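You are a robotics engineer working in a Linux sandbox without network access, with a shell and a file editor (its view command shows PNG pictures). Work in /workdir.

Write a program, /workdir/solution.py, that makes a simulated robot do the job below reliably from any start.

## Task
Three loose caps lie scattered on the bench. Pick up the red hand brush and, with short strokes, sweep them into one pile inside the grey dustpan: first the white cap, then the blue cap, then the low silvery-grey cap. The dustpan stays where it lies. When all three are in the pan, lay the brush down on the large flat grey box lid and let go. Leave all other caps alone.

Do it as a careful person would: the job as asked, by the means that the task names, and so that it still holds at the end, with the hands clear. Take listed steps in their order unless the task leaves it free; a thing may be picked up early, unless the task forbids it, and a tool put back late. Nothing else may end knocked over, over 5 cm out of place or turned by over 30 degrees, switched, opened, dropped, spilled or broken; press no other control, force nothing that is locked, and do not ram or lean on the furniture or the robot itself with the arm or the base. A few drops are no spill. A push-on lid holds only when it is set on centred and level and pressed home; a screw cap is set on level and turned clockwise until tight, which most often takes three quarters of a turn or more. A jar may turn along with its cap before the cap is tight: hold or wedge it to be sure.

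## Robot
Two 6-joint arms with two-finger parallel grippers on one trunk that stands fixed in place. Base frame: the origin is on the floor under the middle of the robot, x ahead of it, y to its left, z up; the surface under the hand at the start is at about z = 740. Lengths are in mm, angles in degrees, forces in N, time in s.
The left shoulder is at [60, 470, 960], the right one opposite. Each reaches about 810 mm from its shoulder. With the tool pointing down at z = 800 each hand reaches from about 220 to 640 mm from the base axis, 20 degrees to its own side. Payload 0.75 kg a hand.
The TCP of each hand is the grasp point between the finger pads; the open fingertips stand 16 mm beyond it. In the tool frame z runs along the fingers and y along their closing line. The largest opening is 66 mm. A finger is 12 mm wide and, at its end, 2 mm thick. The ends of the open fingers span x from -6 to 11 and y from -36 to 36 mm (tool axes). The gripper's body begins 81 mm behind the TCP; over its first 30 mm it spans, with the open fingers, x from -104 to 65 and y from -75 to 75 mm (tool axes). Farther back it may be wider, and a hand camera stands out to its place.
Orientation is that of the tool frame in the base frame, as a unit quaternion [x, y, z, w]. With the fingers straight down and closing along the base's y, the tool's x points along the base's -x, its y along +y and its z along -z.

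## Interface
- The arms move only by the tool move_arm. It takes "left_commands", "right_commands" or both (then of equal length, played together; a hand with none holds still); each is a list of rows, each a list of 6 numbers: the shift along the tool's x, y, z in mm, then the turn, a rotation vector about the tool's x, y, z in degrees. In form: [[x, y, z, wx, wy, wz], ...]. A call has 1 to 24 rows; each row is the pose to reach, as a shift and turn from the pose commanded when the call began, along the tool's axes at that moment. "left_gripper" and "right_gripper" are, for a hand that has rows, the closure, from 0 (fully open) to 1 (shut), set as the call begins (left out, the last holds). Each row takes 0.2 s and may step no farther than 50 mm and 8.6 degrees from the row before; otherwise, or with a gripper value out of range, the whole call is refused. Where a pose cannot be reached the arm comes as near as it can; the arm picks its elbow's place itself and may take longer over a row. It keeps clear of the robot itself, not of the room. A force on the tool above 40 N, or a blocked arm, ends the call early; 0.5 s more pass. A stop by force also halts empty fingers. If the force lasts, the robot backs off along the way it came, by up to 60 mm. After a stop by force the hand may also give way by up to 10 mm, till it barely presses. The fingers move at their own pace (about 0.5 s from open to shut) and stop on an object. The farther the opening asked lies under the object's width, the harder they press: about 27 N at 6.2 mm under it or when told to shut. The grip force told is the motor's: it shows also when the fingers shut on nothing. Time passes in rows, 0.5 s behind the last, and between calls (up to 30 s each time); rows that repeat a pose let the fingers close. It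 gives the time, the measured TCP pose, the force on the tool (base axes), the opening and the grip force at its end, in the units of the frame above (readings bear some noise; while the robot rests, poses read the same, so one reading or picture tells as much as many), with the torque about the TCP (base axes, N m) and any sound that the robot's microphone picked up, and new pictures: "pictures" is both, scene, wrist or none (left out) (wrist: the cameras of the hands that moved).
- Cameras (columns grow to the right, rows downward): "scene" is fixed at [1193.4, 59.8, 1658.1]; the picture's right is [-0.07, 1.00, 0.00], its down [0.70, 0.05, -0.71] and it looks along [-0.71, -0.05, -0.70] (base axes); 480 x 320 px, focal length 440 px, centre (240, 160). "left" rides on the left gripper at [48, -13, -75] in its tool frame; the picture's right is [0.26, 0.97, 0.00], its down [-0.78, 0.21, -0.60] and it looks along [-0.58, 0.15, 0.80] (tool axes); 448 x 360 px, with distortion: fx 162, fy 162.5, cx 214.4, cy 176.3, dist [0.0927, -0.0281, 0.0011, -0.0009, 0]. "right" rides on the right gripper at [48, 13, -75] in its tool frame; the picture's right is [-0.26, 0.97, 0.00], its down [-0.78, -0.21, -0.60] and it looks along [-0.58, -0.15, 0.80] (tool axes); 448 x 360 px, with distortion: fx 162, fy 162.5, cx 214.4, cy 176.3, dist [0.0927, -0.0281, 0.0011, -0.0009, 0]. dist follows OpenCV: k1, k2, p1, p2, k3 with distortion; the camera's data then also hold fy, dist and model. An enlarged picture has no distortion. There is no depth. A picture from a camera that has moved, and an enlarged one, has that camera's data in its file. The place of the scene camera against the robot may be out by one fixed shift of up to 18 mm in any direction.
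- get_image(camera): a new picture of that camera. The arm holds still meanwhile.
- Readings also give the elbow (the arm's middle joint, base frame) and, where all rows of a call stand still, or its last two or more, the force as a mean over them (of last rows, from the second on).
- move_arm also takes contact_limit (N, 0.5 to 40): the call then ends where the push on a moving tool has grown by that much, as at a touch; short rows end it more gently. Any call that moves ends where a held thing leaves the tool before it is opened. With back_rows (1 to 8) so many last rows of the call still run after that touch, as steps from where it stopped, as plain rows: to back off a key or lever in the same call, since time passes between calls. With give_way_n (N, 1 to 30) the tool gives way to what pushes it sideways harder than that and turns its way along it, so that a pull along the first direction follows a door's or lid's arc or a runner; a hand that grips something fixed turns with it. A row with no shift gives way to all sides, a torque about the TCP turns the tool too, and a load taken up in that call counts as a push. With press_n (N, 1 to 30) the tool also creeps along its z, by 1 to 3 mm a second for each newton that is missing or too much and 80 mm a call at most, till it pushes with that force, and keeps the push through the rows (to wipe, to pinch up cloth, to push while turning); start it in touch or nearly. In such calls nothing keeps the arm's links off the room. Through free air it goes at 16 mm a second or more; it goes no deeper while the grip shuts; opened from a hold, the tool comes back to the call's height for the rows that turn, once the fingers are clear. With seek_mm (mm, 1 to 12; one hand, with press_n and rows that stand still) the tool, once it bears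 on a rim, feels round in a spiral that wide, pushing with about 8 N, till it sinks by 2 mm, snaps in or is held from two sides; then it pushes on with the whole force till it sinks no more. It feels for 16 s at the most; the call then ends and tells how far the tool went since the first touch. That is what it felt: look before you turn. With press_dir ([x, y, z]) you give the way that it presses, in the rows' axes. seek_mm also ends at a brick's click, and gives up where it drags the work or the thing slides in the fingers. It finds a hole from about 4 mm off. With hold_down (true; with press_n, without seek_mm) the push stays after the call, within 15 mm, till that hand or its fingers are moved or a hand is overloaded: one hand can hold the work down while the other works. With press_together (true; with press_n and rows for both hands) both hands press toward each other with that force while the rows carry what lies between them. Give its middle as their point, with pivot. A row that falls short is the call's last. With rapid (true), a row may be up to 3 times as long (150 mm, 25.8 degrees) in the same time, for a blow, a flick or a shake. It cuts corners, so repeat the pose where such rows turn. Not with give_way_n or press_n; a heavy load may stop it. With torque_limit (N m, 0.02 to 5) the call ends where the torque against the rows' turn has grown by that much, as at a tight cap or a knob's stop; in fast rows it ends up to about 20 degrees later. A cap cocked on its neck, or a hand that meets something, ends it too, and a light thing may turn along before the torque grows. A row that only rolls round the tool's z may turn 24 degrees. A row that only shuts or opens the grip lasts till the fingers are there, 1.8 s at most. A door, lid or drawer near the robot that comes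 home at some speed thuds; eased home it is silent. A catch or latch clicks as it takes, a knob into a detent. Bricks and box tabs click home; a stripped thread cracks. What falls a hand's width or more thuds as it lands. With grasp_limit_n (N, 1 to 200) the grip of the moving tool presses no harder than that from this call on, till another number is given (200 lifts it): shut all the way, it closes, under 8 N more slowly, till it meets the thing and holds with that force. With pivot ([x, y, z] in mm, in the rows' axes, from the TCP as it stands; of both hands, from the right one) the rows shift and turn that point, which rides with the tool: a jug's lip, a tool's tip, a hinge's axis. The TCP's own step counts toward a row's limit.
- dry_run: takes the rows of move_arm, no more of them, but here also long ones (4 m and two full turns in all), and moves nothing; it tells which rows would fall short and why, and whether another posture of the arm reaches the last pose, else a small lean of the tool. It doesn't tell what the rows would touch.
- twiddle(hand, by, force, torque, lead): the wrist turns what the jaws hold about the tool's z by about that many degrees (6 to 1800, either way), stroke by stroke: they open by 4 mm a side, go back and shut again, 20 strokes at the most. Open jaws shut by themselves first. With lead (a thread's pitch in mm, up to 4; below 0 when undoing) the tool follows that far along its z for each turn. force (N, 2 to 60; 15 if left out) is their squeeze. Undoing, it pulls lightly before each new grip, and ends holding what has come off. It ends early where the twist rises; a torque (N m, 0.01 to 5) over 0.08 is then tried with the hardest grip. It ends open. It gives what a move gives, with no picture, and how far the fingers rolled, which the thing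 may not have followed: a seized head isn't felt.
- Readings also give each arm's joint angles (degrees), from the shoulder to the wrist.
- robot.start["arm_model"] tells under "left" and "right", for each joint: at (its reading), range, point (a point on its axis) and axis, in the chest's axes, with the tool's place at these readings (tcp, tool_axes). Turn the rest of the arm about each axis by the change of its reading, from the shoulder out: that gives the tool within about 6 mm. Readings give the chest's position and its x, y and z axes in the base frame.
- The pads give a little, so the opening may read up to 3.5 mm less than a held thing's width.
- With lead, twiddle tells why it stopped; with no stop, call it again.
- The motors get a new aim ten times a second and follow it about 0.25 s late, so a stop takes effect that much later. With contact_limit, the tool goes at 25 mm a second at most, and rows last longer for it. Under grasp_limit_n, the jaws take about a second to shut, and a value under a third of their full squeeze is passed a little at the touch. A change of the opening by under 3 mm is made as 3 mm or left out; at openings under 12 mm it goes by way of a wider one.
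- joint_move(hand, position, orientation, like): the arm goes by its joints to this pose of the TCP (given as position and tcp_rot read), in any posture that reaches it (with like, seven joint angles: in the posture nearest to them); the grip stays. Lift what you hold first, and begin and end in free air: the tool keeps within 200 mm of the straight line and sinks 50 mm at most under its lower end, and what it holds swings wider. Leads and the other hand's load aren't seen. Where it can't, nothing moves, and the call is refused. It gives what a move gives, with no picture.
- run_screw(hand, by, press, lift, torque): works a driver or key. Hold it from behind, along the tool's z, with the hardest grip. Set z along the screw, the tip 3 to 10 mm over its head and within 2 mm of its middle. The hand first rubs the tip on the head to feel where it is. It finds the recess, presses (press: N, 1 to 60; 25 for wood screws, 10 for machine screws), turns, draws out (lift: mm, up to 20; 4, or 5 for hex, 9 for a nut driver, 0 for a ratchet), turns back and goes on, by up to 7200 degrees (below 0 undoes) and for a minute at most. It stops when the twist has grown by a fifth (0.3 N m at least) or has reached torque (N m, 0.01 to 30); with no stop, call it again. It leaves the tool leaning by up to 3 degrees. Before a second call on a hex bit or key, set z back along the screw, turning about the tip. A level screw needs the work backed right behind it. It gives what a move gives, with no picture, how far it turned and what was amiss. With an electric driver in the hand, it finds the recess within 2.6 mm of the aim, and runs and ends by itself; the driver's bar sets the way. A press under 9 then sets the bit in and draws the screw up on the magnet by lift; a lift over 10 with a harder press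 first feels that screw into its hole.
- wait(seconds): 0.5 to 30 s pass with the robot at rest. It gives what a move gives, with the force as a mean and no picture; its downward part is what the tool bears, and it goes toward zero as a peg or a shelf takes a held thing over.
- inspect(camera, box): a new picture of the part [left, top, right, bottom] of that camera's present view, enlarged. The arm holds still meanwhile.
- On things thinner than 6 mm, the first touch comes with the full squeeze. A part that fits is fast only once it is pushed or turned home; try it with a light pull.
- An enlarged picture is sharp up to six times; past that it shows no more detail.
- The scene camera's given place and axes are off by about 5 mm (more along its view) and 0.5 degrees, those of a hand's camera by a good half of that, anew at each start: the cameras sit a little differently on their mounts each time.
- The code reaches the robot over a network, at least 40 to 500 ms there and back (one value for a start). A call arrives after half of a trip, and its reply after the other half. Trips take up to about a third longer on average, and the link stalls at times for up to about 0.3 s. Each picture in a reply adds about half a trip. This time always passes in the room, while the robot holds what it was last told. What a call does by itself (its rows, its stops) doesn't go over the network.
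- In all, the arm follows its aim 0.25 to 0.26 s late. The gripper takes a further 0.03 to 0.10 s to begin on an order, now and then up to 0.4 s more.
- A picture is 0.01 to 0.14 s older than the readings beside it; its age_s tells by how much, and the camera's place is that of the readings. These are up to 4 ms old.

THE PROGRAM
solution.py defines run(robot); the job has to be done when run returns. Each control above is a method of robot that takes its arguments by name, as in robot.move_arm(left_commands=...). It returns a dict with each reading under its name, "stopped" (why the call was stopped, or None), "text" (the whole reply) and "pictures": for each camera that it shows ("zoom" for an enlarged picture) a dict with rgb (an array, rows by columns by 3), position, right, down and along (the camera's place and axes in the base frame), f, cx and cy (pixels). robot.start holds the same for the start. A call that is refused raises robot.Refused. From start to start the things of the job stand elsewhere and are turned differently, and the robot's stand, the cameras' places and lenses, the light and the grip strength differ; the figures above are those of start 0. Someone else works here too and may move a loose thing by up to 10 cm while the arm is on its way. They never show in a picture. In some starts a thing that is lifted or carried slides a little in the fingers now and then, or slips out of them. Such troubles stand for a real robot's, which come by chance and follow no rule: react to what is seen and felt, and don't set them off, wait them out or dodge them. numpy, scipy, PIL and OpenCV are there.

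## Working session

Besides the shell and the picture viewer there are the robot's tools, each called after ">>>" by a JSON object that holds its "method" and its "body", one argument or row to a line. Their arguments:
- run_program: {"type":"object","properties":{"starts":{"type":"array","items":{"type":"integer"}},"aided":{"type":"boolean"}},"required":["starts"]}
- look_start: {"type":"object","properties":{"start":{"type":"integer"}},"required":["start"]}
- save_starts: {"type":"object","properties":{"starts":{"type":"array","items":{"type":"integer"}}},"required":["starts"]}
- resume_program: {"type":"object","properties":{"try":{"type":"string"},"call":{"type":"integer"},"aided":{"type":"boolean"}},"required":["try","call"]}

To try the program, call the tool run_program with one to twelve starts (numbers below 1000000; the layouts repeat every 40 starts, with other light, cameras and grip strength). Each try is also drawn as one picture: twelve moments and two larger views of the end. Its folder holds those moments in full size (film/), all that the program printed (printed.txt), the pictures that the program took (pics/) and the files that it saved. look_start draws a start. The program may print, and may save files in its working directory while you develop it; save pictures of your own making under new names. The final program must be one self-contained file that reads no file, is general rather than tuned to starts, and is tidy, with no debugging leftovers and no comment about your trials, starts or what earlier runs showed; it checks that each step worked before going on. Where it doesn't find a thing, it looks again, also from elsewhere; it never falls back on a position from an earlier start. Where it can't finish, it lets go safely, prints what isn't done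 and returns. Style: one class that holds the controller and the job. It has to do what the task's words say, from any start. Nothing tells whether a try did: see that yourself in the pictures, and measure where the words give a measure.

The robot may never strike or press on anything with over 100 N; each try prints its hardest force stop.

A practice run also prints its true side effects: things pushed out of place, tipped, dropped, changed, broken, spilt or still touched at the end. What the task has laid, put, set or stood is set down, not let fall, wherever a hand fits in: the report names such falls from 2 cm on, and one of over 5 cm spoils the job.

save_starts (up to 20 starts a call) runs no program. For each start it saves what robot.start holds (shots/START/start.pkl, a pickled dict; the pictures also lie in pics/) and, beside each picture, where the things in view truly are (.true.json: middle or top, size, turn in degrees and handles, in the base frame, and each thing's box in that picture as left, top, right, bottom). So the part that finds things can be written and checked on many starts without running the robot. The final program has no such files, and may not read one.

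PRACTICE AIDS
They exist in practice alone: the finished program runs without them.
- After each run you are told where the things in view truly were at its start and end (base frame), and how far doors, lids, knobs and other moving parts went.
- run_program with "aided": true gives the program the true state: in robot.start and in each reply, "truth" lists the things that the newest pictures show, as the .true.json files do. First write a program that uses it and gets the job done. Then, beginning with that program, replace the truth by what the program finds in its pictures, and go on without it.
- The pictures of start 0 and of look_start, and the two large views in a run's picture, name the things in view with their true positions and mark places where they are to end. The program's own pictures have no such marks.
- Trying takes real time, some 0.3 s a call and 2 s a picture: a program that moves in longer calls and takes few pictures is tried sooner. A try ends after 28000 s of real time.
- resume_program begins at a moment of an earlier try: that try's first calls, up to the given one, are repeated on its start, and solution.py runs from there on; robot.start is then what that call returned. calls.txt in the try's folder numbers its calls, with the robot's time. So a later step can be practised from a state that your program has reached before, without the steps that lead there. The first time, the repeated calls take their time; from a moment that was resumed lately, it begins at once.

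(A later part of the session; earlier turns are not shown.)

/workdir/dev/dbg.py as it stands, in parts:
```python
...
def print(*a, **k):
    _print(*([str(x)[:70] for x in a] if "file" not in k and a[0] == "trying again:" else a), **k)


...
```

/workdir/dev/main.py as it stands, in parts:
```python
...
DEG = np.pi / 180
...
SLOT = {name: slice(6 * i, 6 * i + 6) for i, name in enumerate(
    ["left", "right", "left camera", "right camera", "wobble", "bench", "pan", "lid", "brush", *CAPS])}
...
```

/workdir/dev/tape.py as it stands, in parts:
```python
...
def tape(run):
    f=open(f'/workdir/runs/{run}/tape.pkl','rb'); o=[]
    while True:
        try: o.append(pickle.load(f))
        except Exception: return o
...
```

```bash
cd /workdir; cat src/a_head.py
```

```text
"""Sweep three caps into a dustpan with a hand brush, then lay the brush on the box lid.

The hand cameras keep a map of the bench in a Kalman filter, which also learns by how much the
joints differ from their readings. The left hand sweeps: after every stroke it looks at the cap
and plans the rest of the way anew, round the pan if its mouth faces away. The right hand fetches
the brush, brushes far caps within the left hand's reach, and lays the brush on the lid.

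Lengths are in mm, angles in radians, poses are 4 x 4 matrices in the base frame. The brush's
frame has its origin on the bristle tips under its middle and x toward its head. The pan's frame
has its origin in the middle of the lip's edge and x into the pan.
"""
from itertools import islice, permutations, product
from types import SimpleNamespace as Record

import cv2
import numpy as np
from scipy.spatial.transform import Rotation

DEG = np.pi / 180
ALL_ROUND = np.arange(0, 360, 4) * DEG

# The arms.
SIDE = {"left": 1.0, "right": -1.0}
UPPER_ARM, UPPER_BEND, FOREARM, HAND = np.hypot(59.55, 300), np.arctan2(59.55, 300), 300.0, 199.7
REACH, EASY_REACH, LEAST_RADIUS = 596.0, 520.0, 215.0  # of the wrist, from the shoulder
JOINT_LOW = np.array([-170, -100, 8, -100, 12, -162]) * DEG
JOINT_HIGH = np.array([170, 66, 170, 100, 122, 162]) * DEG
JOINT_STOPS = np.array([[-174, -103, 3, -174, -104, -174], [174, 69, 177, 174, 125, 174]]) * DEG
FRICTION = np.array([0.17, 0.58, 0.5, 0.2, 0.22, 0.24]) * DEG  # dead band of each joint
FRICTION_BY_LOAD = np.array([0, 0.075, 0, 0.05, 0.1, 0]) * DEG  # its growth for each N m
SAG = np.array([0, 0.165, 0.09, 0.6, 0.4, 0]) * DEG  # give that the readings show, for each N m
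FLEX = np.array([0, -0.03, 0.05, 0.1, 0.7, 0]) * DEG  # give that they don't show
STALL_LOAD, MOST_LOAD = 12.35, 11.9  # N m: under which a shoulder can't rise, and the most it is made to lift
ELBOW_REACH = 576.0  # up to here elbow and wrist can lift the brush without the shoulder
PLATFORM_X, PLATFORM_TOP = 175.0, 833.0  # front and top of the robot's own platform

# The things.
BENCH, BENCH_DEPTH = 740.0, 715.0
DOOR_X, DOOR_Z = 895.0, 829.0  # the door of the machine behind the bench: a cautious first guess, its lower edge
CAPS = {"white": 26.0, "blue": 26.0, "grey": 17.0}  # heights, in the order of sweeping
CAP_RADIUS = 29.0
PAN_DEPTH, PAN_HALF, PAN_LIP, PAN_LENGTH = 219.0, 122.5, 46.0, 343.0
LID_HALF, LID_HEIGHT = np.array([159.0, 119.0]), 18.0
HANDLE_HEIGHT, HANDLE_RADIUS, TUFT_TIP = 63.0, 11.0, 136.0
BRUSH_WEIGHT, BRUSH_MIDDLE = 2.8, (30, 0, 50)  # N, and where it acts
# The ways in which the brush can rest (on its bristles, either side, its back): height, pitch, roll.
RESTS = [(0, 0, 0), (18, 0, 90 * DEG), (18, 0, -90 * DEG), (69, 3.4 * DEG, np.pi)]

# The work.
TRANSIT = 848.0  # the lowest point of a travelling hand or brush stays above this
GRIP_ALONG, GRIP_HEIGHT, GRIP_TILT = -42.0, 61.0, 40 * DEG  # the handle's end then rests under the camera
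WIDTH = {"left": 21.5, "right": 35.7}  # of the brush where each hand takes it
EASY_SWEEP = 730.0  # from the shoulder; the right hand pushes a cap toward the left till it is this near
HOVER = 2.0  # of the bristles over the bench
SOFT_GRIP = 10.0  # N: in such a grip the brush swings by its weight
HEAD_ARM = 142 - GRIP_ALONG  # from the fingers to the end of the head
MOST_SLIDE = 10.0  # once the brush has slid this far in the fingers, it is set down and taken anew
GLARE = np.log(240 + 15)  # from this level on, a picture is blown out
TOPPLING = 25  # pixels: a brush that moves so far in the picture as the fingers open doesn't stand by itself
DIPPED = 128.0  # the place along the brush of a cap that its tip dips into
RUN_UP, LONGEST = 20.0, 120.0  # of a stroke
LIP_GAP, FLICK_FROM, FLICK_TO = 15.0, -50.0, 16.0  # measured from where the cap meets the lip
OVER_LIP = -19.5  # a cap whose middle is seen deeper than this has surely mounted the lip
# Ways to hold the brush to a cap: quarter turns from its heading to the stroke, place along it, pitch, roll.
# In the last ones its tip dips into the cap and drags it, for places with no room beside the cap.
HOLDS = np.array([(side, along, pitch * DEG, roll * DEG) for side in (1, -1) for roll in (0, 14, -14, 28, -28)
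                  for along, pitch in ((25, 3), (60, 3), (92, 3), (116, 3), (116, 14), (120, 25))]
                 + [(side, along, 5.5 * DEG, 0) for side in (1, -1) for along in (60, 92)]
                 + [(side / 3, DIPPED, pitch * DEG, 0) for side in range(-5, 7) for pitch in (18, 28)])
DRAGS = HOLDS[:, 1] == DIPPED
# Rounds of places to look from: position, heading and tilt in degrees of the left hand, then of the right.
SURVEY = [[((380, 330, 1120), 0, 12, (340, -300, 1120), 0, -5),
           ((500, 330, 1090), 0, 25, (440, -330, 1100), 0, 15),
           ((470, 110, 1040), 0, 20, (380, -380, 1080), 70, 5),
           ((280, 130, 1100), 0, -10, (380, -280, 1000), 90, 20),
           ((340, 170, 1090), 0, -5, (430, -280, 1000), 90, 30),
           ((430, 130, 1000), -90, 30, (380, -330, 1080), -40, 0),
           ((400, 260, 1060), -75, 12, (330, -540, 1100), -20, 0)],
          [((420, 420, 1090), 60, 10, (400, -200, 1050), 40, 10),
           ((380, 150, 1050), -30, 5, (330, -420, 1150), 0, 0),
           ((280, 90, 1050), -20, -10, (430, -330, 1000), 75, 25),
           ((560, 300, 1050), -60, 20, (520, -380, 1050), 50, 20),
           ((330, 450, 1150), 0, 0, (420, -540, 1100), 0, 20)]]
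CELL, LEVELS = 2.5, np.array([0, 18, 26, 34, 42, 50, 58, 66])  # of the map of free room
CORNER, CELLS = np.array([-200.0, -1000.0]), (600, 840)

# The filter's state: six numbers for each entry.
SLOT = {name: slice(6 * i, 6 * i + 6) for i, name in enumerate(
    ["left", "right", "left camera", "right camera", "wobble", "bench", "pan", "lid", "brush", *CAPS])}
JOINT_SPREAD = np.array([1.0, 0.45, 0.45, 2.3, 1.4, 2.0]) * DEG
MOUNT_SPREAD = np.array([2.2, 2.2, 3.5, 0.25 * DEG, 0.25 * DEG, 0.25 * DEG])
WOBBLE_SPREAD = np.array([0.15, 0.08, 0.08, 0.25, 0.2, 0.1]) * DEG


def rot_x(a):
    c, s = np.cos(a), np.sin(a)
    return np.array([[1, 0, 0], [0, c, -s], [0, s, c]])


def rot_y(a):
    c, s = np.cos(a), np.sin(a)
    return np.array([[c, 0, s], [0, 1, 0], [-s, 0, c]])


def rot_z(a):
    c, s = np.cos(a), np.sin(a)
    return np.array([[c, -s, 0], [s, c, 0], [0, 0, 1]])


def frame(position, axes=np.eye(3)):
    pose = np.eye(4)
    pose[:3, :3], pose[:3, 3] = axes, position
    return pose


def place(state):
    """The pose for x, y, z, yaw, pitch, roll."""
    return frame(state[:3], rot_z(state[3]) @ rot_y(state[4]) @ rot_x(state[5]))


def tool(position, heading, tilt, roll=0.0):
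    """A tool pose with the fingers pointing down, and forward along the heading by tilt."""
    return frame(position, rot_z(heading) @ rot_x(roll) @ rot_y(np.pi - tilt))


def shifted(pose, by):
    return frame(pose[:3, 3] + by, pose[:3, :3])


def raised(pose, by):
    return shifted(pose, [0, 0, by])


def tipped(pose, angle):
    return pose @ frame([0, 0, 0], rot_y(angle))


def apply(pose, points):
    return np.asarray(points, float) @ pose[:3, :3].T + pose[:3, 3]


def local(pose, points):
    return (np.asarray(points, float) - pose[:3, 3]) @ pose[:3, :3]


def way(angle):
    return np.array([np.cos(angle), np.sin(angle), 0.0])


def wrap(angle):
    return (angle + np.pi) % (2 * np.pi) - np.pi


def norm(vectors):
    return np.linalg.norm(vectors, axis=-1)


def turn_between(a, b):
    return Rotation.from_matrix(a[:3, :3].T @ b[:3, :3]).as_rotvec()


def grid(low, high, step, z):
    x, y = np.meshgrid(np.arange(low[0], high[0], step), np.arange(low[1], high[1], step), indexing="ij")
    return np.stack([x, y, np.full_like(x, z)], -1).astype(float)


def shoulder(hand):
    return np.array([60, 470 * SIDE[hand], 960])


def from_shoulder(hand, points):
    return norm((points - shoulder(hand))[..., :2])


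def wrist(hand, pose):
    """The place of the wrist as seen from the shoulder."""
    return pose[:3, 3] - HAND * pose[:3, 2] - shoulder(hand)


def links(hand, q):
    """The axes of turret, forearm, wrist and tool, and the places of elbow and wrist."""
    mirror = -SIDE[hand]
    turret = rot_z(mirror * q[0])
    fore = turret @ rot_y(q[1] + q[2])
    rolled = fore @ rot_z(mirror * q[3])
    elbow = turret @ rot_y(q[1] + UPPER_BEND)[:, 2] * UPPER_ARM
    return turret, fore, rolled, rolled @ rot_y(q[4]) @ rot_z(mirror * q[5]), elbow, elbow + FOREARM * fore[:, 2]


def forward(hand, q):
    *_, axes, _, centre = links(hand, q)
    return frame(shoulder(hand) + centre + HAND * axes[:, 2], axes)


def inverse(hand, pose):
    """The joint angles for a pose; beyond reach, those of the stretched arm."""
    mirror, w = -SIDE[hand], wrist(hand, pose)
    azimuth = np.arctan2(w[1], w[0])
    cosine = np.clip((w @ w - UPPER_ARM ** 2 - FOREARM ** 2) / (2 * UPPER_ARM * FOREARM), -1, 1)
    bend = np.arccos(cosine)
    lean = np.arctan2(norm(w[:2]), w[2]) - np.arctan2(FOREARM * np.sin(bend), UPPER_ARM + FOREARM * cosine)
    rest = (rot_z(azimuth) @ rot_y(lean + bend)).T @ pose[:3, :3]
    return np.array([mirror * azimuth, lean - UPPER_BEND, bend + UPPER_BEND,
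                     mirror * np.arctan2(rest[1, 2], rest[0, 2]), np.arccos(np.clip(rest[2, 2], -1, 1)),
                     mirror * np.arctan2(rest[2, 1], -rest[2, 0])])


def gravity(hand, q):
    """The torque of the arm's weight about each joint, in N m."""
    turret, fore, rolled, axes, elbow, centre = links(hand, q)
    masses = np.array([0.8, 0.8, 0.9])
    places = np.array([0.6 * elbow, elbow + 150 * fore[:, 2], centre + axes @ [-15, 0, 85]])
    joints = [(turret[:, 2], 0, 0), (turret[:, 1], 0, 0), (turret[:, 1], elbow, 1),
              (-SIDE[hand] * fore[:, 2], elbow, 2), (rolled[:, 1], centre, 2), (-SIDE[hand] * axes[:, 2], centre, 2)]
    levers = [(axis, masses[first:] @ (places[first:] - pivot)) for axis, pivot, first in joints]
    return 9.81e-3 * np.array([axis[1] * lever[0] - axis[0] * lever[1] for axis, lever in levers])


def shoulder_load(hand, pose, grip, x=0.0, y=0.0):
    """The torque, in N m, with which the shoulder bears arm and brush when the pose is shifted by x and y."""
    wx, wy, wz = wrist(hand, pose).tolist()
    radius = np.maximum(np.hypot(x + wx, y + wy), 1)
    elbow = UPPER_ARM * np.cos(np.arccos(np.minimum(np.hypot(radius, wz) / 605.8, 1)) + np.arctan2(wz, radius))
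    weight, moment = 12.75, 8.83 * pose[:3, :3] @ [-15, 0, 85]
    if grip is not None:
        weight += BRUSH_WEIGHT
        moment = moment + BRUSH_WEIGHT * pose[:3, :3] @ (local(grip, BRUSH_MIDDLE) + [0, 0, HAND])
    outward = (float(moment[0]) * (x + wx) + float(moment[1]) * (y + wy)) / radius
    return (8.63 * elbow + weight * radius + outward) / 1000


def platform_gap(point):
    """How far a point 55 mm behind the fingers is from where the robot's platform stops the hand."""
    return point[0] - PLATFORM_X - np.sqrt(np.maximum(0, 68 ** 2 - np.maximum(0, point[2] - PLATFORM_TOP) ** 2))


def reachable(hand, pose, grip=None, load=MOST_LOAD):
    """Whether the hand can go to a pose and back, with the brush if a grip is given."""
    w, q, corners = wrist(hand, pose), inverse(hand, pose), apply(pose, [(-104, 60, -81), (-104, -60, -81)])
    return bool(norm(w) <= REACH and norm(w[:2]) >= LEAST_RADIUS and (q > JOINT_LOW).all() and (q < JOINT_HIGH).all()
                and platform_gap(pose[:3, 3] - 55 * pose[:3, 2]) > 0 and shoulder_load(hand, pose, grip) < load
                and ((corners[:, 0] > PLATFORM_X + 20) | (corners[:, 2] > PLATFORM_TOP + 12)).all())


def well_within_reach(hand, brush, grip, margin):
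    """Whether the hand can hold the brush by this grip even if it stands this far off the given pose."""
    return all(reachable(hand, shifted(brush @ grip, margin * way(a * DEG)), grip) for a in range(0, 360, 90))


def with_wrist(hand, pose, reach, z):
    """The pose, shifted so that the wrist is this far from the shoulder and this high above it."""
    w = wrist(hand, pose)
    return shifted(pose, [*(w[:2] * (np.sqrt(max(reach ** 2 - z ** 2, 1e4)) / norm(w[:2]) - 1)), z - w[2]])


def lifted(hand, pose, by):
    """The pose, raised; by a stretched arm on an arc about the shoulder, the elbow opening a little."""
    w = wrist(hand, pose)
    reach = min(norm(w + [0, 0, by]), 570) if norm(w) < EASY_REACH else min(norm(w) + by / 30, REACH + 5)
    return with_wrist(hand, pose, reach, w[2] + by)


def unloading(hand, start, rise):
    """Poses by which elbow and wrist lift the brush and turn it aside, so that a stalled shoulder can rise."""
    q, w = inverse(hand, start), wrist(hand, start)
    path = [shifted(start, links(hand, [*q[:2], bend, *q[3:]])[-1] - w)
            for bend in np.linspace(q[2], min(q[2], UPPER_BEND + 32 * DEG), 5)[1:]]
    centre, axes = shoulder(hand) + wrist(hand, path[-1]), start[:3, :3]
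    pitch = max(0, rise - path[-1][2, 3] + start[2, 3]) / 3.8 * DEG
    heading = np.arctan2(-axes[0, 1], axes[1, 1])
    aside = wrap(heading - np.arctan2(w[1], w[0]))
    goal = np.copysign(80 * DEG, aside + heading)  # away from the machine ahead, unless that is much farther
    turns = [axes @ rot_y(-part) for part in np.linspace(0, pitch, 5)[1:]]
    turns += [rot_z(part) @ turns[-1] for part in np.linspace(0, goal - aside, 11)[1:]]
    return path + [frame(centre + HAND * turn[:, 2], turn) for turn in turns]


def draw_in(hand, start, goal):
    """Poses by which a stretched arm first raises its shoulder and only then bends its elbow.

    If it did both at once, the joints' friction would read as a force great enough to stop it.
    """
    last, path = inverse(hand, goal), [start]
    while inverse(hand, path[-1])[1] > last[1] - 0.5 * DEG and len(path) < 13:
        path.append(lifted(hand, start, 32 * len(path)))
    corner = inverse(hand, path[-1])
    count = int(np.ceil(norm(path[-1][:3, 3] - goal[:3, 3]) / 38))
    return path[1:] + [forward(hand, q) for q in np.linspace(corner, last, count + 1)[1:]]


def straight(start, end, mm, degrees, least=1):
    """Poses along the straight line, without its start, in steps of at most mm and degrees."""
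    shift, turn = end[:3, 3] - start[:3, 3], turn_between(start, end)
    count = int(np.ceil(max(1, least, norm(shift) / mm, norm(turn) / DEG / degrees)))
    return [frame(start[:3, 3] + t * shift, start[:3, :3] @ Rotation.from_rotvec(t * turn).as_matrix())
            for t in np.arange(1, count + 1) / count]


def swing(hand, start, end):
    """Poses along an arc round the shoulder, on which the hand never turns through its stop."""
    def split(pose):
        w = wrist(hand, pose)
        azimuth, heading = np.arctan2(w[1], w[0]), np.arctan2(-pose[0, 1], pose[1, 1])
        return np.array([norm(w[:2]), azimuth, w[2], wrap(heading - azimuth)]), rot_z(-heading) @ pose[:3, :3]

    def at(t):
        radius, azimuth, z, heading = a + t * (b - a)
        axes = rot_z(azimuth + heading) @ lean_a @ Rotation.from_rotvec(t * turn).as_matrix()
        return frame(shoulder(hand) + radius * way(azimuth) + [0, 0, z] + HAND * axes[:, 2], axes)

    (a, lean_a), (b, lean_b) = split(start), split(end)
    turn = turn_between(lean_a, lean_b)
    coarse = [at(t) for t in np.linspace(0, 1, 7)]
    pace = max(max(norm(q[:3, 3] - p[:3, 3]) / 42, norm(turn_between(p, q)) / DEG / 7.3)
               for p, q in zip(coarse, coarse[1:]))
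    count = max(1, int(np.ceil(6 * pace)))
    return [at(t) for t in np.arange(1, count + 1) / count]


# The tool's pose in the brush's frame as each hand sweeps: the left holds the handle, the right the head.
GRIP = {"left": tool([GRIP_ALONG, 0, GRIP_HEIGHT], 0, GRIP_TILT), "right": tool([20, 0, 54], 0, 28 * DEG)}
# Grips on the head by which the right hand can carry the brush, the plainest first.
HEAD_GRIPS = [tool([along, 0, 54], turn * DEG, tilt * DEG, roll * DEG) for tilt, along, roll, turn in
              sorted(product((0, 15, -15, 30, -30), (30, 48, 12), (0, 10, -10), (0, 180)),
                     key=lambda o: abs(o[0] - 5) / 15 + abs(o[1] - 30) / 12 + abs(o[2]) / 4 + o[3] / 900)]


def pinch(along, z, facing, tilt, roll=0.0):
    """The tool's pose when its fingertips hold the handle here; facing -1 puts the camera on the head's side."""
    axes = rot_x(roll) @ tool([0, 0, 0], np.pi * (facing < 0), facing * tilt)[:3, :3]
    return frame([along, 0, z] - 7 * axes[:, 2], axes)


def rolling(along, side, facing, tilt):
    """Tool poses, over the footprint of a brush on this side, that roll it onto its back.

    The hand takes the square handle over its corners, so that it leans first one way, then the other.
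    """
    return [shifted(pinch(along, 22, facing, tilt, side * (a - 135 * DEG)), [0, side * 17 * np.cos(a), 0])
            for a in np.linspace(94, 162, 15) * DEG]


def eased(hand, grip):
    """The grip as the fingers shut or open: the left hand tips forward, to keep its camera off the handle."""
    return tipped(grip, 7 * DEG * (hand == "left"))


def body_points(grip, opening):
    """Upright discs (x, y, lowest z, radius), in the brush's frame, that cover the brush and the hand."""
    brush = [(x, 0, z, r) for x in (-8, 20, 48, 75, 100, 124) for z, r in ((0, 16), (50, 19))]
    brush += [(x, 0, 52, 12) for x in (-45, -75, -105, -132)] + [(131, 0, 64, 15)]
    hand = [(0, opening / 2 + 8, 16, 8), (58, 25, -72, 14), (30, 72, -81, 10)]
    return np.array(brush + [(*apply(grip, (x, side * y, z)), r) for x, y, z, r in hand for side in (1, -1)])


def brush_at_cap(direction, hold, height):
    """The brush's pose as it pushes a cap of this height that lies on the bench at x = y = 0."""
    side, along, pitch, roll = hold
    heading = direction - side * np.pi / 2
    behind, z = CAP_RADIUS + 12 + height * np.tan(max(0, -roll)), 12 * abs(np.sin(roll))
    if along == DIPPED:
        behind, z = 0, max(1, height - 5 - 37 * np.tan(pitch))
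    tip = (TUFT_TIP - along) * way(heading) - behind * way(direction) + [0, 0, BENCH + z]
    return frame(tip, rot_z(heading) @ rot_x(side * roll) @ rot_y(pitch)) @ frame([-TUFT_TIP, 0, 0])


def cell_offsets(vectors):
    return np.rint(vectors[..., :2] / CELL).astype(int) @ [CELLS[1], 1]


def cells_at(points):
    return cell_offsets(np.clip(points[..., :2] - CORNER, 0, CELL * (np.array(CELLS) - 1)))


def level_at(z):
    """The index of the map of free room that holds for a point at this height, with a margin."""
    return np.maximum(np.searchsorted(LEVELS, z - BENCH - 5, "right") - 1, 0)


def crowding(room):
    """The price of passing something this close."""
    return np.where(room < 2, np.inf, 2.5 * (np.maximum(0, 26 - room) / 18) ** 2)


def free_mask(hand, holding, shape, middle):
    """The part of a hand camera's picture that its own fingers and the brush don't hide."""
    if holding:
        corners = [(-240, -5), (5, -5), (-42, 95), (-42, 122), (-240, 130)]
    else:
        corners = [(-240, -5), (240, -5), (240, 212), (55, 143), (40, 160), (55, 260), (-85, 260), (-45, 140),
                   (-45, 113), (-240, 113)]
    polygon = np.array([(middle + SIDE[hand] * column, row) for column, row in corners], np.int32)
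    mask = cv2.fillPoly(np.zeros(shape, np.uint8), [polygon], 1)
    mask[:2], mask[:, :2], mask[:, -2:] = 0, 0, 0
    return mask


def project(lens, camera, points):
    """The pixels of points; far outside the picture for those behind or beside the camera."""
    seen = local(camera, points)
    x, y = np.moveaxis(seen[..., :2] / np.maximum(seen[..., 2:], 1e-3), -1, 0)
    k1, k2, p1, p2, k3 = lens.dist
    r2 = np.minimum(x * x + y * y, 3.2)
    gain = 1 + r2 * (k1 + r2 * (k2 + r2 * k3))
    x, y = np.clip(x, -3, 3), np.clip(y, -3, 3)
    bent = [x * gain + 2 * p1 * x * y + p2 * (r2 + 2 * x * x), y * gain + p1 * (r2 + 2 * y * y) + 2 * p2 * x * y]
    return np.stack(bent, -1) * lens.focal + lens.centre


def sample(image, pixels):
    """The picture's values at an array of pixels, rows by columns by 2."""
    return cv2.remap(image, pixels.astype(np.float32), None, cv2.INTER_LINEAR, borderMode=cv2.BORDER_REPLICATE)


def grazed(vertices, direction, eye):
    """The two vertices on the outline of a convex prism, each with its outward direction."""
    side = np.cross(direction, vertices.mean(0) - eye)
    side /= norm(side)
    bearing = ((vertices - eye) @ side) / ((vertices - eye) @ np.cross(side, direction))
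    return (vertices[bearing.argmax()], side), (vertices[bearing.argmin()], -side)


def brush_edges(eye):
    angles = np.arange(0, 360, 20) * DEG
    round_ = HANDLE_RADIUS * np.column_stack([0 * angles, np.cos(angles), np.sin(angles)]) + [0, 0, HANDLE_HEIGHT]
    block = np.array(list(product([0], [-17.5, 17.5], [52, 64])))
    axis, edges, bare = np.array([1.0, 0, 0]), [], eye[2] > 52 - 0.8 * abs(eye[1])
    for section, first, last, count in ((round_, -125, -40, 10), (block, -15, 100, 12)):
        edges += [(p + first * axis, p + last * axis, out, count) for p, out in grazed(section, axis, eye)
                  if eye[2] > 20 or section is round_ or (p[1] * eye[1] > 1500 and out[2] > 0)]
    butt = np.array([(-142, 0, HANDLE_HEIGHT), *(round_ - 132 * axis)])
    for end, sign in ((butt, -1), (block * [1, 0.7, 1] + 141 * axis, 1))[:1 + bare]:
        across = np.cross(axis, end.mean(0) - eye)
        across /= norm(across)
        p, out = max(grazed(end, across, eye), key=lambda found: sign * found[1][0])
        p = p - across * ((p - end.mean(0)) @ across)
        edges.append((p - 3 * across, p + 3 * across, out, 5))
    return edges


def pan_edges(eye):
    edges = [((0, -116, 0.5), (0, 116, 0.5), (1, 0, 0), 24), ((PAN_LIP, -108, 5), (PAN_LIP, 108, 5), (-1, 0, 0), 22)]
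    if eye[0] < 170:
        edges.append(((216, -100, 3), (216, 100, 3), (1, 0, 0), 10))
    if eye[0] > 270:
        edges.append(((219, -112, 0), (219, 112, 0), (-1, 0, 0), 10))
    for side in (1, -1):
        edges.append(((4, 121 * side, 2), (30, 121 * side, 4), (0, -side, 0), 6))
        if eye[1] * side < 60:
            edges.append(((70, 120 * side, 3), (190, 120 * side, 3), (0, side, 0), 6))
        if eye[1] * side > 180:
            edges.append(((70, 122 * side, 0), (210, 122 * side, 0), (0, -side, 0), 6))
    return edges


def lid_edges(_eye):
    edges = []
    for axis, side in product((0, 1), (1, -1)):
        out, along = side * np.eye(3)[axis], np.eye(3)[1 - axis] * (LID_HALF[1 - axis] - 20)
        middle = out * (LID_HALF[axis] - 1) + [0, 0, LID_HEIGHT - 1]
        edges.append((middle - along, middle + along, out, 14))
    return edges


def bench_edges(_eye):
    return [((15, 0, 0), (650, 0, 0), (0, 1, 0), 36), ((0, -15, 0), (0, -1000, 0), (-1, 0, 0), 44)]


# For an eye at a place in the thing's frame: its edges as start, end, way to the darker (for the
# brush: less red) side and number of samples. The bench's origin is its near left corner.
EDGES = {"brush": brush_edges, "pan": pan_edges, "lid": lid_edges, "bench": bench_edges}


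def edge_samples(name, eye):
    """Points on a thing's edges, with the edge's direction and the way to its darker side at each."""
    edges = EDGES[name](eye)
    counts = [edge[3] for edge in edges]
    along = np.array([np.subtract(end, start) for start, end, _, _ in edges], float)
    return (np.concatenate([np.linspace(start, end, count) for start, end, _, count in edges]),
            np.repeat(along / norm(along)[:, None], counts, 0), np.repeat([edge[2] for edge in edges], counts, 0))


def ring_response(image, free, step):
    """How well the edges of a plan view agree with a cap's circle round each place, up to 1."""
    image = cv2.GaussianBlur(image, (0, 0), 0.6)
    gx, gy = np.gradient(image, axis=0), np.gradient(image, axis=1)
    xx, yy, xy = (gx * gx).mean(-1), (gy * gy).mean(-1), (gx * gy).mean(-1)
    weight = free / (xx + yy + 0.012 ** 2)
    offsets = grid((-36, -36), (37, 37), step, 0)
    ring = np.exp(-0.5 * ((norm(offsets) - CAP_RADIUS + 0.5) / 2) ** 2)
    ring, twice = ring / ring.sum(), 2 * np.arctan2(offsets[..., 1], offsets[..., 0])
    return sum(cv2.filter2D((part * weight).astype(np.float32), -1, ring * wave, borderType=cv2.BORDER_CONSTANT)
               for part, wave in ((xx - yy, np.cos(twice)), (2 * xy, np.sin(twice))))


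def peaks(score, least, apart, most):
    """The indices of the best local maxima above least."""
    found = np.argwhere((score >= cv2.dilate(score, np.ones((2 * apart + 1,) * 2))) & (score > least))
    return sorted(map(tuple, found), key=lambda index: -score[index])[:most]
```

```bash
cd /workdir; cat src/b_move.py; cat dev/tape.py dev/pk.py dev/rv.py; sed -n 240,256p runs/103_start2017/calls.txt | cut -c1-250
```

```text
class Sweeper:
    """The controller and the job. InterruptedError ends a step that went wrong, RuntimeError the job."""

    def __init__(self, robot):
        self.robot, self.reply = robot, robot.start
        self.state = np.zeros(6 * len(SLOT))
        self.cov = np.zeros((len(self.state),) * 2)
        self.found, self.lens = set(), {}
        self.sent, self.bias = {}, {}  # the pose last commanded, and what each joint has fallen short of it
        for hand in SIDE:
            self.reset(hand, 0, JOINT_SPREAD)
            self.reset(hand + " camera", 0, MOUNT_SPREAD)
            self.rebase(hand)
        self.reset("wobble", 0, WOBBLE_SPREAD)
        self.holder, self.grip = None, None  # the hand with the brush, and its pose in the brush's frame
        self.seats, self.casts = [], []  # how each picture showed the brush in the left hand, and its colour cast
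        self.doors = [DOOR_X]  # how far ahead each picture showed the machine's door
        self.pan_age, self.route, self.stroke = 0, None, None
        self.doubts, self.stuck = np.zeros(len(HOLDS)), set()  # each hold's added price; hands that found no stroke
        self.blind = []  # places from which the brush wasn't made out since it last was
        self.slack = 0  # mm taken off the brush's margins where they leave no way
        self.swept, self.laid = [], False

    # ---------------------------------------------------------------- moving

    def reading(self, hand):
        return frame(self.reply[hand + "_position"], Rotation.from_quat(self.reply[hand + "_tcp_rot"]).as_matrix())

    def opening(self, hand):
        return self.reply[hand + "_gripper_width"]

    def held(self, hand):
        """The hand's grip on the brush, if it has the brush."""
        return self.grip if self.holder == hand else None

    def pose(self, hand):
        """Where the tool truly is."""
        q = inverse(hand, self.reading(hand))
        return forward(hand, q + self.state[SLOT[hand]] + FLEX * gravity(hand, q))

    def rebase(self, hand):
        """At the start and after a stop, the command is the pose that holds the arm where it is."""
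        q = inverse(hand, self.reading(hand))
        self.sent[hand], self.bias[hand] = forward(hand, q - 0.75 * SAG * gravity(hand, q)), np.zeros(6)

    def anchor(self, hand):
        """After a row that fell short the command is unknown; a small move by the joints gives a known one."""
        pose = raised(forward(hand, np.clip(inverse(hand, self.reading(hand)), JOINT_LOW, JOINT_HIGH)), 15)
        try:
            self.reply = self.robot.joint_move(hand=hand, position=pose[:3, 3].tolist(),
                                               orientation=Rotation.from_matrix(pose[:3, :3]).as_quat().tolist(),
                                               like=self.reply[hand + "_joint angles"])
        except self.robot.Refused:
            return
        if self.reply["stopped"]:
            self.rebase(hand)
        else:
            self.sent[hand] = pose

    def play(self, paths, pictures=False, **options):
        """Command these poses, one to a row."""
        count = max(map(len, paths.values()))
        paths = {hand: path + path[-1:] * (count - len(path)) for hand, path in paths.items()}
        for first in range(0, count, 24):
            call = dict(options)
            for hand, path in paths.items():
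                start, part = self.sent[hand], path[first:first + 24]
                call[hand + "_commands"] = [[*local(start, pose[:3, 3]).tolist(),
                                             *(turn_between(start, pose) / DEG).tolist()] for pose in part]
            if pictures and first + 24 >= count:
                call["pictures"] = "wrist"
            self.reply = self.robot.move_arm(**call)
            stopped, short = self.reply["stopped"], "out of reach" in self.reply["text"]
            for hand, path in paths.items():
                self.sent[hand] = path[first:first + 24][-1]
                if stopped or short:
                    self.rebase(hand)
                if short:
                    self.anchor(hand)
            if self.holder and self.opening(self.holder) < 8:
                self.note_fall()
                raise InterruptedError("the brush left the hand")
            if stopped or short:
                raise InterruptedError(stopped or "a pose was out of reach")

    def move(self, paths, touching=False, **options):
        """Take the tools through these true poses, leading each joint by its sag and friction."""
        mm, degrees = (149, 25) if options.get("rapid") else (49, 8.5)
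        rows, ends = {}, {}
        for hand, path in paths.items():
            q, bias = inverse(hand, self.reading(hand)), self.bias[hand]
            load = gravity(hand, q)
            band = FRICTION + FRICTION_BY_LOAD * abs(load)
            pull = np.clip((inverse(hand, self.sent[hand]) + SAG * load + bias - q) / band, -1, 1)
            rows[hand] = [self.sent[hand]]
            for pose in path:
                aim = np.clip(inverse(hand, pose), JOINT_LOW - 2 * DEG, JOINT_HIGH + 2 * DEG)
                load = gravity(hand, aim)
                aim -= self.state[SLOT[hand]] + FLEX * load
                pull = np.clip(pull + (aim - q) / (0.08 * DEG), -1, 1)
                if len(rows[hand]) == 1:
                    tensed = forward(hand, q - SAG * gravity(hand, q) - bias + 0.9 * pull * band)
                    rows[hand] += straight(rows[hand][-1], tensed, mm, degrees)
                led = np.clip(aim - SAG * load - bias + pull * (FRICTION + FRICTION_BY_LOAD * abs(load)), *JOINT_STOPS)
                spare = STALL_LOAD - shoulder_load(hand, pose, self.held(hand))
                slowed = 1 if options.get("rapid") else (q[1] - aim[1]) / DEG / max(0.8, 2.6 * spare)
                rows[hand] += straight(rows[hand][-1], forward(hand, led), mm, degrees, slowed)
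                q = aim
            ends[hand] = q, abs(pull) > 0.99
        self.play({hand: poses[1:] for hand, poses in rows.items()}, **options)
        for hand, (aim, sliding) in ends.items():
            miss = inverse(hand, self.reading(hand)) - aim
            if not touching and abs(miss).max() < 2.5 * DEG:
                self.bias[hand] = np.clip(self.bias[hand] + 0.5 * sliding * np.clip(miss, -0.01, 0.01), -0.02, 0.02)

    def relax(self, hand):
        """Take the strain out of the arm, so that it stays where it is when the fingers let go."""
        q = inverse(hand, self.reading(hand))
        self.play({hand: straight(self.sent[hand], forward(hand, q - SAG * gravity(hand, q)), 12, 3)}, pictures=True)

    def set_grip(self, hand, opening, force=200, pictures=False):
        closure = {hand + "_gripper": float(1 - opening / 66)}
        self.play({hand: [self.sent[hand]] * 3}, pictures, grasp_limit_n=force, **closure)

    def aloft(self, hand, pose):
        """The pose, raised so far that hand and brush pass over everything on the bench."""
        points = np.array([(0, 36, 16), (0, -36, 16), (65, 0, -70), (30, 75, -81), (30, -75, -81)], float)
        if self.holder == hand:
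            pitch, slide = np.maximum(self.seat(), 0) if self.grip is GRIP["left"] else (0, 0)
            grip = raised(tipped(self.grip, -pitch), slide)
            points = np.vstack([points, local(grip, body_points(grip, 0)[:, :3])])
        return lifted(hand, pose, max(0, TRANSIT - apply(pose, points)[:, 2].min()))

    def descent(self, hand, pose):
        """Poses from high over a pose down to it, the last steps short."""
        top = self.aloft(hand, pose)[2, 3] - pose[2, 3]
        return [lifted(hand, pose, z) for z in (130, 100, 70, 44, 24, 10) if z < top] + [pose]

    def flight(self, hand, target):
        """Poses that lead straight up, and then over to high above the target."""
        start, end = self.pose(hand), self.aloft(hand, target)
        most = MOST_LOAD + 0.1 if norm(wrist(hand, start)) < ELBOW_REACH + 10 else STALL_LOAD - 0.1
        heavy = self.holder == hand and shoulder_load(hand, start, self.grip) > most
        rise = min(75, self.aloft(hand, start)[2, 3] - start[2, 3] - 25)
        first = unloading(hand, start, rise) if heavy else []
        start = first[-1] if first else start
        top = self.aloft(hand, start)
        rise, near, far = top[2, 3] - start[2, 3], wrist(hand, end), wrist(hand, top)
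        if norm(wrist(hand, start)) > EASY_REACH and norm(near) < norm(far) + 3:
            top = with_wrist(hand, top, max(norm(near) - 3, EASY_REACH), max(near[2], far[2]))
            lift = draw_in(hand, start, top)
        elif rise > 15:
            lift = [lifted(hand, start, by) for by in np.linspace(0, rise, int(rise / 36) + 2)[1:]] + [top]
        else:
            lift = []
        path = lift + [self.aloft(hand, pose) for pose in swing(hand, top, end)]
        return first + [shifted(pose, [min(0, self.door_gap(pose, self.held(hand)) - 28), 0, 0]) for pose in path]

    def door_gap(self, pose, grip):
        """How far a hand in this pose, with the brush if a grip is given, stays from the machine's door."""
        ends = [(0, 0, 16)] if grip is None else local(grip, [(146, 0, 64), (140, 0, 0), (-146, 0, 64)])
        return np.median(self.doors) - apply(pose, ends)[:, 0].max()

    def fly(self, hand, target, **options):
        """Fly to high above the target, once the other hand is out of the way."""
        self.rest("left" if hand == "right" else "right")
        self.move({hand: self.flight(hand, target)}, **options)

    def rest(self, hand):
        target = tool([330, 540 * SIDE[hand], 1100], 20 * DEG * SIDE[hand], 0)
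        if norm(self.pose(hand)[:3, 3] - target[:3, 3]) > 60:
            self.move({hand: self.flight(hand, target)})
import pickle,sys,numpy as np
sys.path.insert(0,'/workdir/dev')
from main import *
np.set_printoptions(precision=1,suppress=True,linewidth=220)
def tape(run):
    f=open(f'/workdir/runs/{run}/tape.pkl','rb'); o=[]
    while True:
        try: o.append(pickle.load(f))
        except Exception: return o
def pose_in(r,h): return frame(r[h+'_position'],Rotation.from_quat(r[h+'_tcp_rot']).as_matrix())
if __name__=='__main__':
    T=tape(sys.argv[1]); h=sys.argv[2]
    for i in range(int(sys.argv[3]),min(len(T),int(sys.argv[4]))):
        n,k,r=T[i]; p=pose_in(r,h)
        print(i,r['time_s'],'rows',len(k.get(h+'_commands',[])),p[:3,3],'reach %.0f'%norm(wrist(h,p)),np.array(r[h+'_joint angles'])[[0,1,3,4,5,6]],'F',np.array(r[h+'_wrist_force']),'w',r[h+'_gripper_width'],(r['stopped'] or '')[:18])
import sys, pickle, numpy as np
from PIL import Image, ImageDraw
def load(run):
    out=[]; f=open(f"/workdir/runs/{run}/tape.pkl","rb")
    while True:
        try: out.append(pickle.load(f))
        except EOFError: return out
if __name__=="__main__":
    t=load(sys.argv[1]); idx=[int(a) for a in sys.argv[2:]]
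    ims=[]
    for i in idx:
        for k,p in (t[i][2].get("pictures") or {}).items():
            im=Image.fromarray(p["rgb"]).resize((448,360)); ImageDraw.Draw(im).text((4,345),f"{i} {k}",fill="yellow"); ims.append(im)
    cols=min(3,len(ims)); out=Image.new("RGB",(448*cols,360*((len(ims)+cols-1)//cols)))
    for i,im in enumerate(ims): out.paste(im,(448*(i%cols),360*(i//cols)))
    out.save("/workdir/pics/z.png"); print(len(ims))
import sys,glob,os
sys.path.insert(0,'/workdir/dev')
import main as N, main_090 as O, numpy as np, cv2
from tape import tape
from PIL import Image
np.set_printoptions(precision=2,suppress=True,linewidth=200)
def at(M,T,i):
    s=M.Sweeper(M.Record(start=T[0][2])); r=T[i][2]; s.reply=r; s.holder=r['holder']; s.grip=M.GRIP.get(s.holder); s.state=r['state'].copy()
    s.found=set(M.EDGES)|set(M.CAPS)
    for h in M.SIDE: s.reset(h,s.state[M.SLOT[h]].copy(),2*M.WOBBLE_SPREAD); s.reset(h+' camera',s.state[M.SLOT[h+' camera']].copy(),M.MOUNT_SPREAD/3)
    for k in('lid','brush'): s.reset(k,s.state[M.SLOT[k]].copy(),[5,5,.5,.02,0,0])
    return s
def run(n): return os.path.basename(sorted(d for d in glob.glob(f'/workdir/runs/0[89]*_start{n}') if os.path.exists(d+'/tape.pkl'))[0])
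if __name__=='__main__':
    ims=[]
    for n,i,h in((672,21,'right'),(717,110,'left'),(743,165,'right'),(743,181,'right'),(748,9,'right'),(592,251,'right')):
        T=tape(run(n)); s=at(O,T,i); v=s.view_of(h); print(n,i,s.track(v,'lid'))
        p,px,nm,vis=s.snap(v,'lid',s.state,2)
        s2=at(N,T,i); v2=s2.view_of(h); p2,px2,_,vis2=s2.snap(v2,'lid',s.state,2)
        print(len(p),vis,len(p2),vis2)
        im=T[i][2]['pictures'][h]['rgb'].copy()
        for q in px: cv2.circle(im,tuple(int(round(x)) for x in q),2,(255,0,0),-1)
        for q in px2: cv2.circle(im,tuple(int(round(x)) for x in q),2,(0,160,0),-1)
        ims.append(im)
    Image.fromarray(np.vstack([np.hstack(ims[:3]),np.hstack(ims[3:])])).save('/workdir/pics/z.png')
240 701.2 s move_arm
241 702.3 s move_arm
242 704.7 s move_arm
243 706.6 s move_arm
244 708.8 s move_arm
245 714.0 s move_arm
246 718.5 s move_arm
247 722.4 s move_arm
248 724.7 s move_arm
249 726.4 s move_arm
250 728.0 s move_arm
251 733.8 s move_arm
252 735.9 s move_arm
253 740.0 s move_arm
254 742.2 s move_arm
255 749.6 s move_arm
256 754.1 s move_arm
```

```bash
cd /workdir/dev; python tape.py 103_start2017 left 236 266; python pk.py 103_start2017 245 246 253 254 255 256; ls ../runs/103_start2017/film; python - <<'E'
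from tape import *
T=tape('103_start2017')
for i in (30,60,103,130,143,146,154,156,159,168,186,200,229,245,246,250,256,300):
    r=T[i][2]; print(i, r['state'][SLOT['left']]/DEG, r['state'][SLOT['left camera']][:3], r['state'][SLOT['left camera']][3:]/DEG, r['state'][SLOT['brush']][:3])
E
```

```text
236 696.2 rows 0 [ 325.8  553.5 1115.1] reach 446 [-18.2 -16.1  96.5   1.1  97.1   2.7] F [ 0.1  0.3 -0.1] w 66.0 
237 697.4 rows 0 [ 325.8  553.5 1115.1] reach 446 [-18.2 -16.1  96.5   1.1  97.1   2.7] F [-0.4 -0.1 -0.3] w 66.0 
238 698.7 rows 0 [ 325.8  553.5 1115.1] reach 446 [-18.2 -16.1  96.5   1.1  97.1   2.7] F [ 0.  -1.2  1.2] w 66.0 
239 700.0 rows 0 [ 325.8  553.5 1115.1] reach 446 [-18.2 -16.1  96.5   1.1  97.1   2.7] F [-0.2 -0.5  0.3] w 66.0 
240 701.2 rows 0 [ 325.8  553.5 1115.1] reach 446 [-18.2 -16.1  96.5   1.1  97.1   2.7] F [ 0.1  1.  -0.3] w 66.0 
241 702.3 rows 0 [ 325.8  553.5 1115.1] reach 446 [-18.2 -16.1  96.5   1.1  97.1   2.7] F [ 0.2 -0.5  0.1] w 66.0 
242 704.7 rows 0 [ 325.8  553.5 1115.1] reach 446 [-18.2 -16.1  96.5   1.1  97.1   2.7] F [ 0.4 -0.9 -0.1] w 66.0 
243 706.6 rows 0 [ 325.8  553.5 1115.1] reach 446 [-18.2 -16.1  96.5   1.1  97.1   2.7] F [-0.4 -0.6 -0.7] w 66.0 
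244 708.8 rows 0 [ 325.8  553.5 1115.1] reach 446 [-18.2 -16.1  96.5   1.1  97.1   2.7] F [ 0.2 -0.2  1.1] w 66.0 
245 714.0 rows 0 [ 325.8  553.5 1115.1] reach 446 [-18.2 -16.1  96.5   1.1  97.1   2.7] F [ 0.  -0.4  0.2] w 66.0 
246 718.5 rows 19 [ 429.2   20.  1017.7] reach 551 [ 40.8  31.1  60.5  32.2  68.8 -72. ] F [-16.3  13.7  -4.4] w 66.0 
247 722.4 rows 14 [384.4 -90.8 922.6] reach 573 [ 68.6  48.   49.5 -34.2  60.   65.5] F [-8.4 23.4 -1. ] w 66.0 
248 724.7 rows 8 [385.3 -95.  860.8] reach 569 [ 68.6  53.1  51.6 -36.3  54.5  69.8] F [ 1.9 -3.5  5. ] w 66.0 
249 726.4 rows 3 [384.1 -94.2 856. ] reach 567 [ 68.6  53.1  52.5 -36.6  53.8  70.1] F [-3.8 12.   1.2] w 0.0 
250 728.0 rows 3 [384.1 -94.2 856. ] reach 567 [ 68.6  53.1  52.4 -36.6  53.9  70.1] F [-6.8 19.1  2.3] w 66.0 
251 733.8 rows 24 [ 419.6  327.8 1141.4] reach 482 [25.8 -7.4 85.8 -8.3 80.6 29.9] F [11.4 -6.3  4.3] w 66.0 
252 735.9 rows 7 [ 323.5  550.2 1116.5] reach 444 [-17.8 -16.9  97.    1.3  97.    2.6] F [11.7  2.9  5.9] w 66.0 
253 740.0 rows 0 [ 321.8  551.2 1116.3] reach 443 [-18.2 -17.1  97.2   1.3  97.1   2.4] F [11.2  3.1  4.4] w 66.0 
254 742.2 rows 0 [ 321.4  551.1 1116.3] reach 443 [-18.2 -17.1  97.2   1.3  97.1   2.4] F [9.  1.7 3.6] w 66.0 
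255 749.6 rows 0 [ 320.9  551.2 1116.5] reach 443 [-18.3 -17.3  97.3   1.4  97.2   2.4] F [6.9 1.5 1.9] w 66.0 
256 754.1 rows 19 [ 430.7   20.4 1018.2] reach 552 [ 40.5  31.4  60.1  32.6  69.2 -72.1] F [-15.6  13.7  -5.4] w 66.0 
257 757.8 rows 14 [385.4 -87.5 923. ] reach 567 [ 68.1  46.3  52.6 -34.1  57.7  64.6] F [-8.4 22.7 -0.3] w 66.0 
258 760.0 rows 8 [388.7 -93.  862.5] reach 566 [ 68.   52.2  53.  -36.   53.   68.4] F [ 2.  -2.8  4.9] w 66.0 
259 761.7 rows 3 [387.2 -93.  857.2] reach 564 [ 68.   52.2  54.  -36.1  52.   68.4] F [-1.8  7.2  0.7] w 0.0 
260 763.4 rows 3 [387.2 -92.9 856.9] reach 564 [ 68.   52.2  54.  -36.1  52.   68.5] F [-1.5  5.   2.7] w 65.5 
261 769.0 rows 24 [ 419.6  329.2 1144. ] reach 483 [25.6 -7.7 85.6 -8.3 80.6 28.8] F [12.2 -6.3  5.8] w 65.5 
262 771.0 rows 7 [ 323.1  550.6 1115.3] reach 442 [-18.1 -17.1  97.4   1.5  96.6   2.1] F [11.9  3.2  6.6] w 65.5 
263 774.7 rows 0 [ 321.6  551.4 1115.1] reach 442 [-18.4 -17.2  97.6   1.6  96.7   2. ] F [10.7  1.9  4.1] w 65.5 
264 776.9 rows 0 [ 321.3  551.3 1115. ] reach 442 [-18.4 -17.3  97.6   1.6  96.8   2. ] F [9.3 3.3 3. ] w 65.5 
265 784.4 rows 0 [ 320.4  551.3 1114.9] reach 441 [-18.5 -17.4  97.7   1.6  96.8   2. ] F [7.  1.4 1.7] w 65.5 
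4
00_0s.png
01_50s.png
02_76s.png
03_119s.png
04_149s.png
05_213s.png
06_275s.png
07_384s.png
08_483s.png
09_671s.png
10_792s.png
11_923s.png
30 [-1.1  0.   0.1  2.9  1.6  0.6] [ 0.3  1.3 -1.8] [0.  0.1 0.2] [ 353.2 -101.6  739.8]
60 [-1.2  0.1  0.1  3.2  1.5  0.5] [ 0.3  1.2 -1.3] [0.  0.1 0.2] [487.8  33.7 739.7]
103 [-1.2  0.   0.2  3.   1.7  0.5] [ 0.8  1.9 -0.9] [0.  0.1 0.1] [484.4  16.1 738.5]
130 [-1.2  0.1  0.2  3.4  1.6  0.5] [ 1.2  1.9 -0.9] [0.  0.1 0.1] [683.9 362.9 739.5]
143 [-1.3  0.1  0.1  3.   1.8  0.4] [ 1.2  1.8 -1. ] [0.  0.1 0.1] [683.6 363.2 739.5]
146 [-1.3  0.1  0.1  3.1  1.8  0.3] [ 1.3  1.8 -0.9] [0.  0.1 0.1] [444.2 156.1 740. ]
154 [-1.4  0.1  0.1  3.3  1.8  0.3] [ 1.2  1.7 -0.7] [0.  0.1 0.1] [402.6  59.  759.2]
156 [-1.4  0.2  0.1  3.3  1.8  0.3] [ 1.2  1.7 -0.7] [0.  0.1 0.1] [405.3  64.5 760.9]
159 [-1.4  0.2  0.1  3.3  1.8  0.3] [ 1.2  1.7 -0.7] [0.  0.1 0.1] [405.3  64.5 760.9]
168 [-1.3  0.3 -0.   3.   1.7  0.3] [ 1.2  1.8 -0.6] [0.  0.1 0.1] [394.3  44.3 758.1]
186 [-1.4  0.5 -0.3  3.4  1.5  0. ] [ 0.8  2.1 -0.4] [0.  0.1 0.1] [393.6  36.2 756.7]
200 [-1.4  0.5 -0.3  3.4  1.5 -0. ] [ 0.8  2.2 -0.4] [0.  0.1 0.1] [ 460. -120.  740.]
229 [-1.4  0.5 -0.3  3.4  1.5 -0. ] [ 0.8  2.3 -0.4] [0.  0.1 0.1] [472.9 -65.2 738.2]
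245 [-1.4  0.5 -0.3  3.4  1.5 -0. ] [ 0.8  2.3 -0.4] [0.  0.1 0.1] [420. -80. 740.]
246 [-1.4  0.5 -0.3  3.4  1.5 -0. ] [ 0.8  2.3 -0.4] [0.  0.1 0.1] [420. -80. 740.]
250 [-1.3  0.5 -0.3  3.3  1.6  0.1] [ 0.6  2.4 -0.4] [0.  0.1 0.1] [418.9 -85.2 737.8]
256 [-1.3  0.5 -0.3  3.3  1.6  0.1] [ 0.6  2.4 -0.4] [0.  0.1 0.1] [419.4 -80.6 737.3]
300 [-1.3  0.5 -0.3  3.1  1.9  0.1] [ 0.4  2.7 -0.3] [0.  0.1 0.1] [420.3 -82.6 737.9]
```

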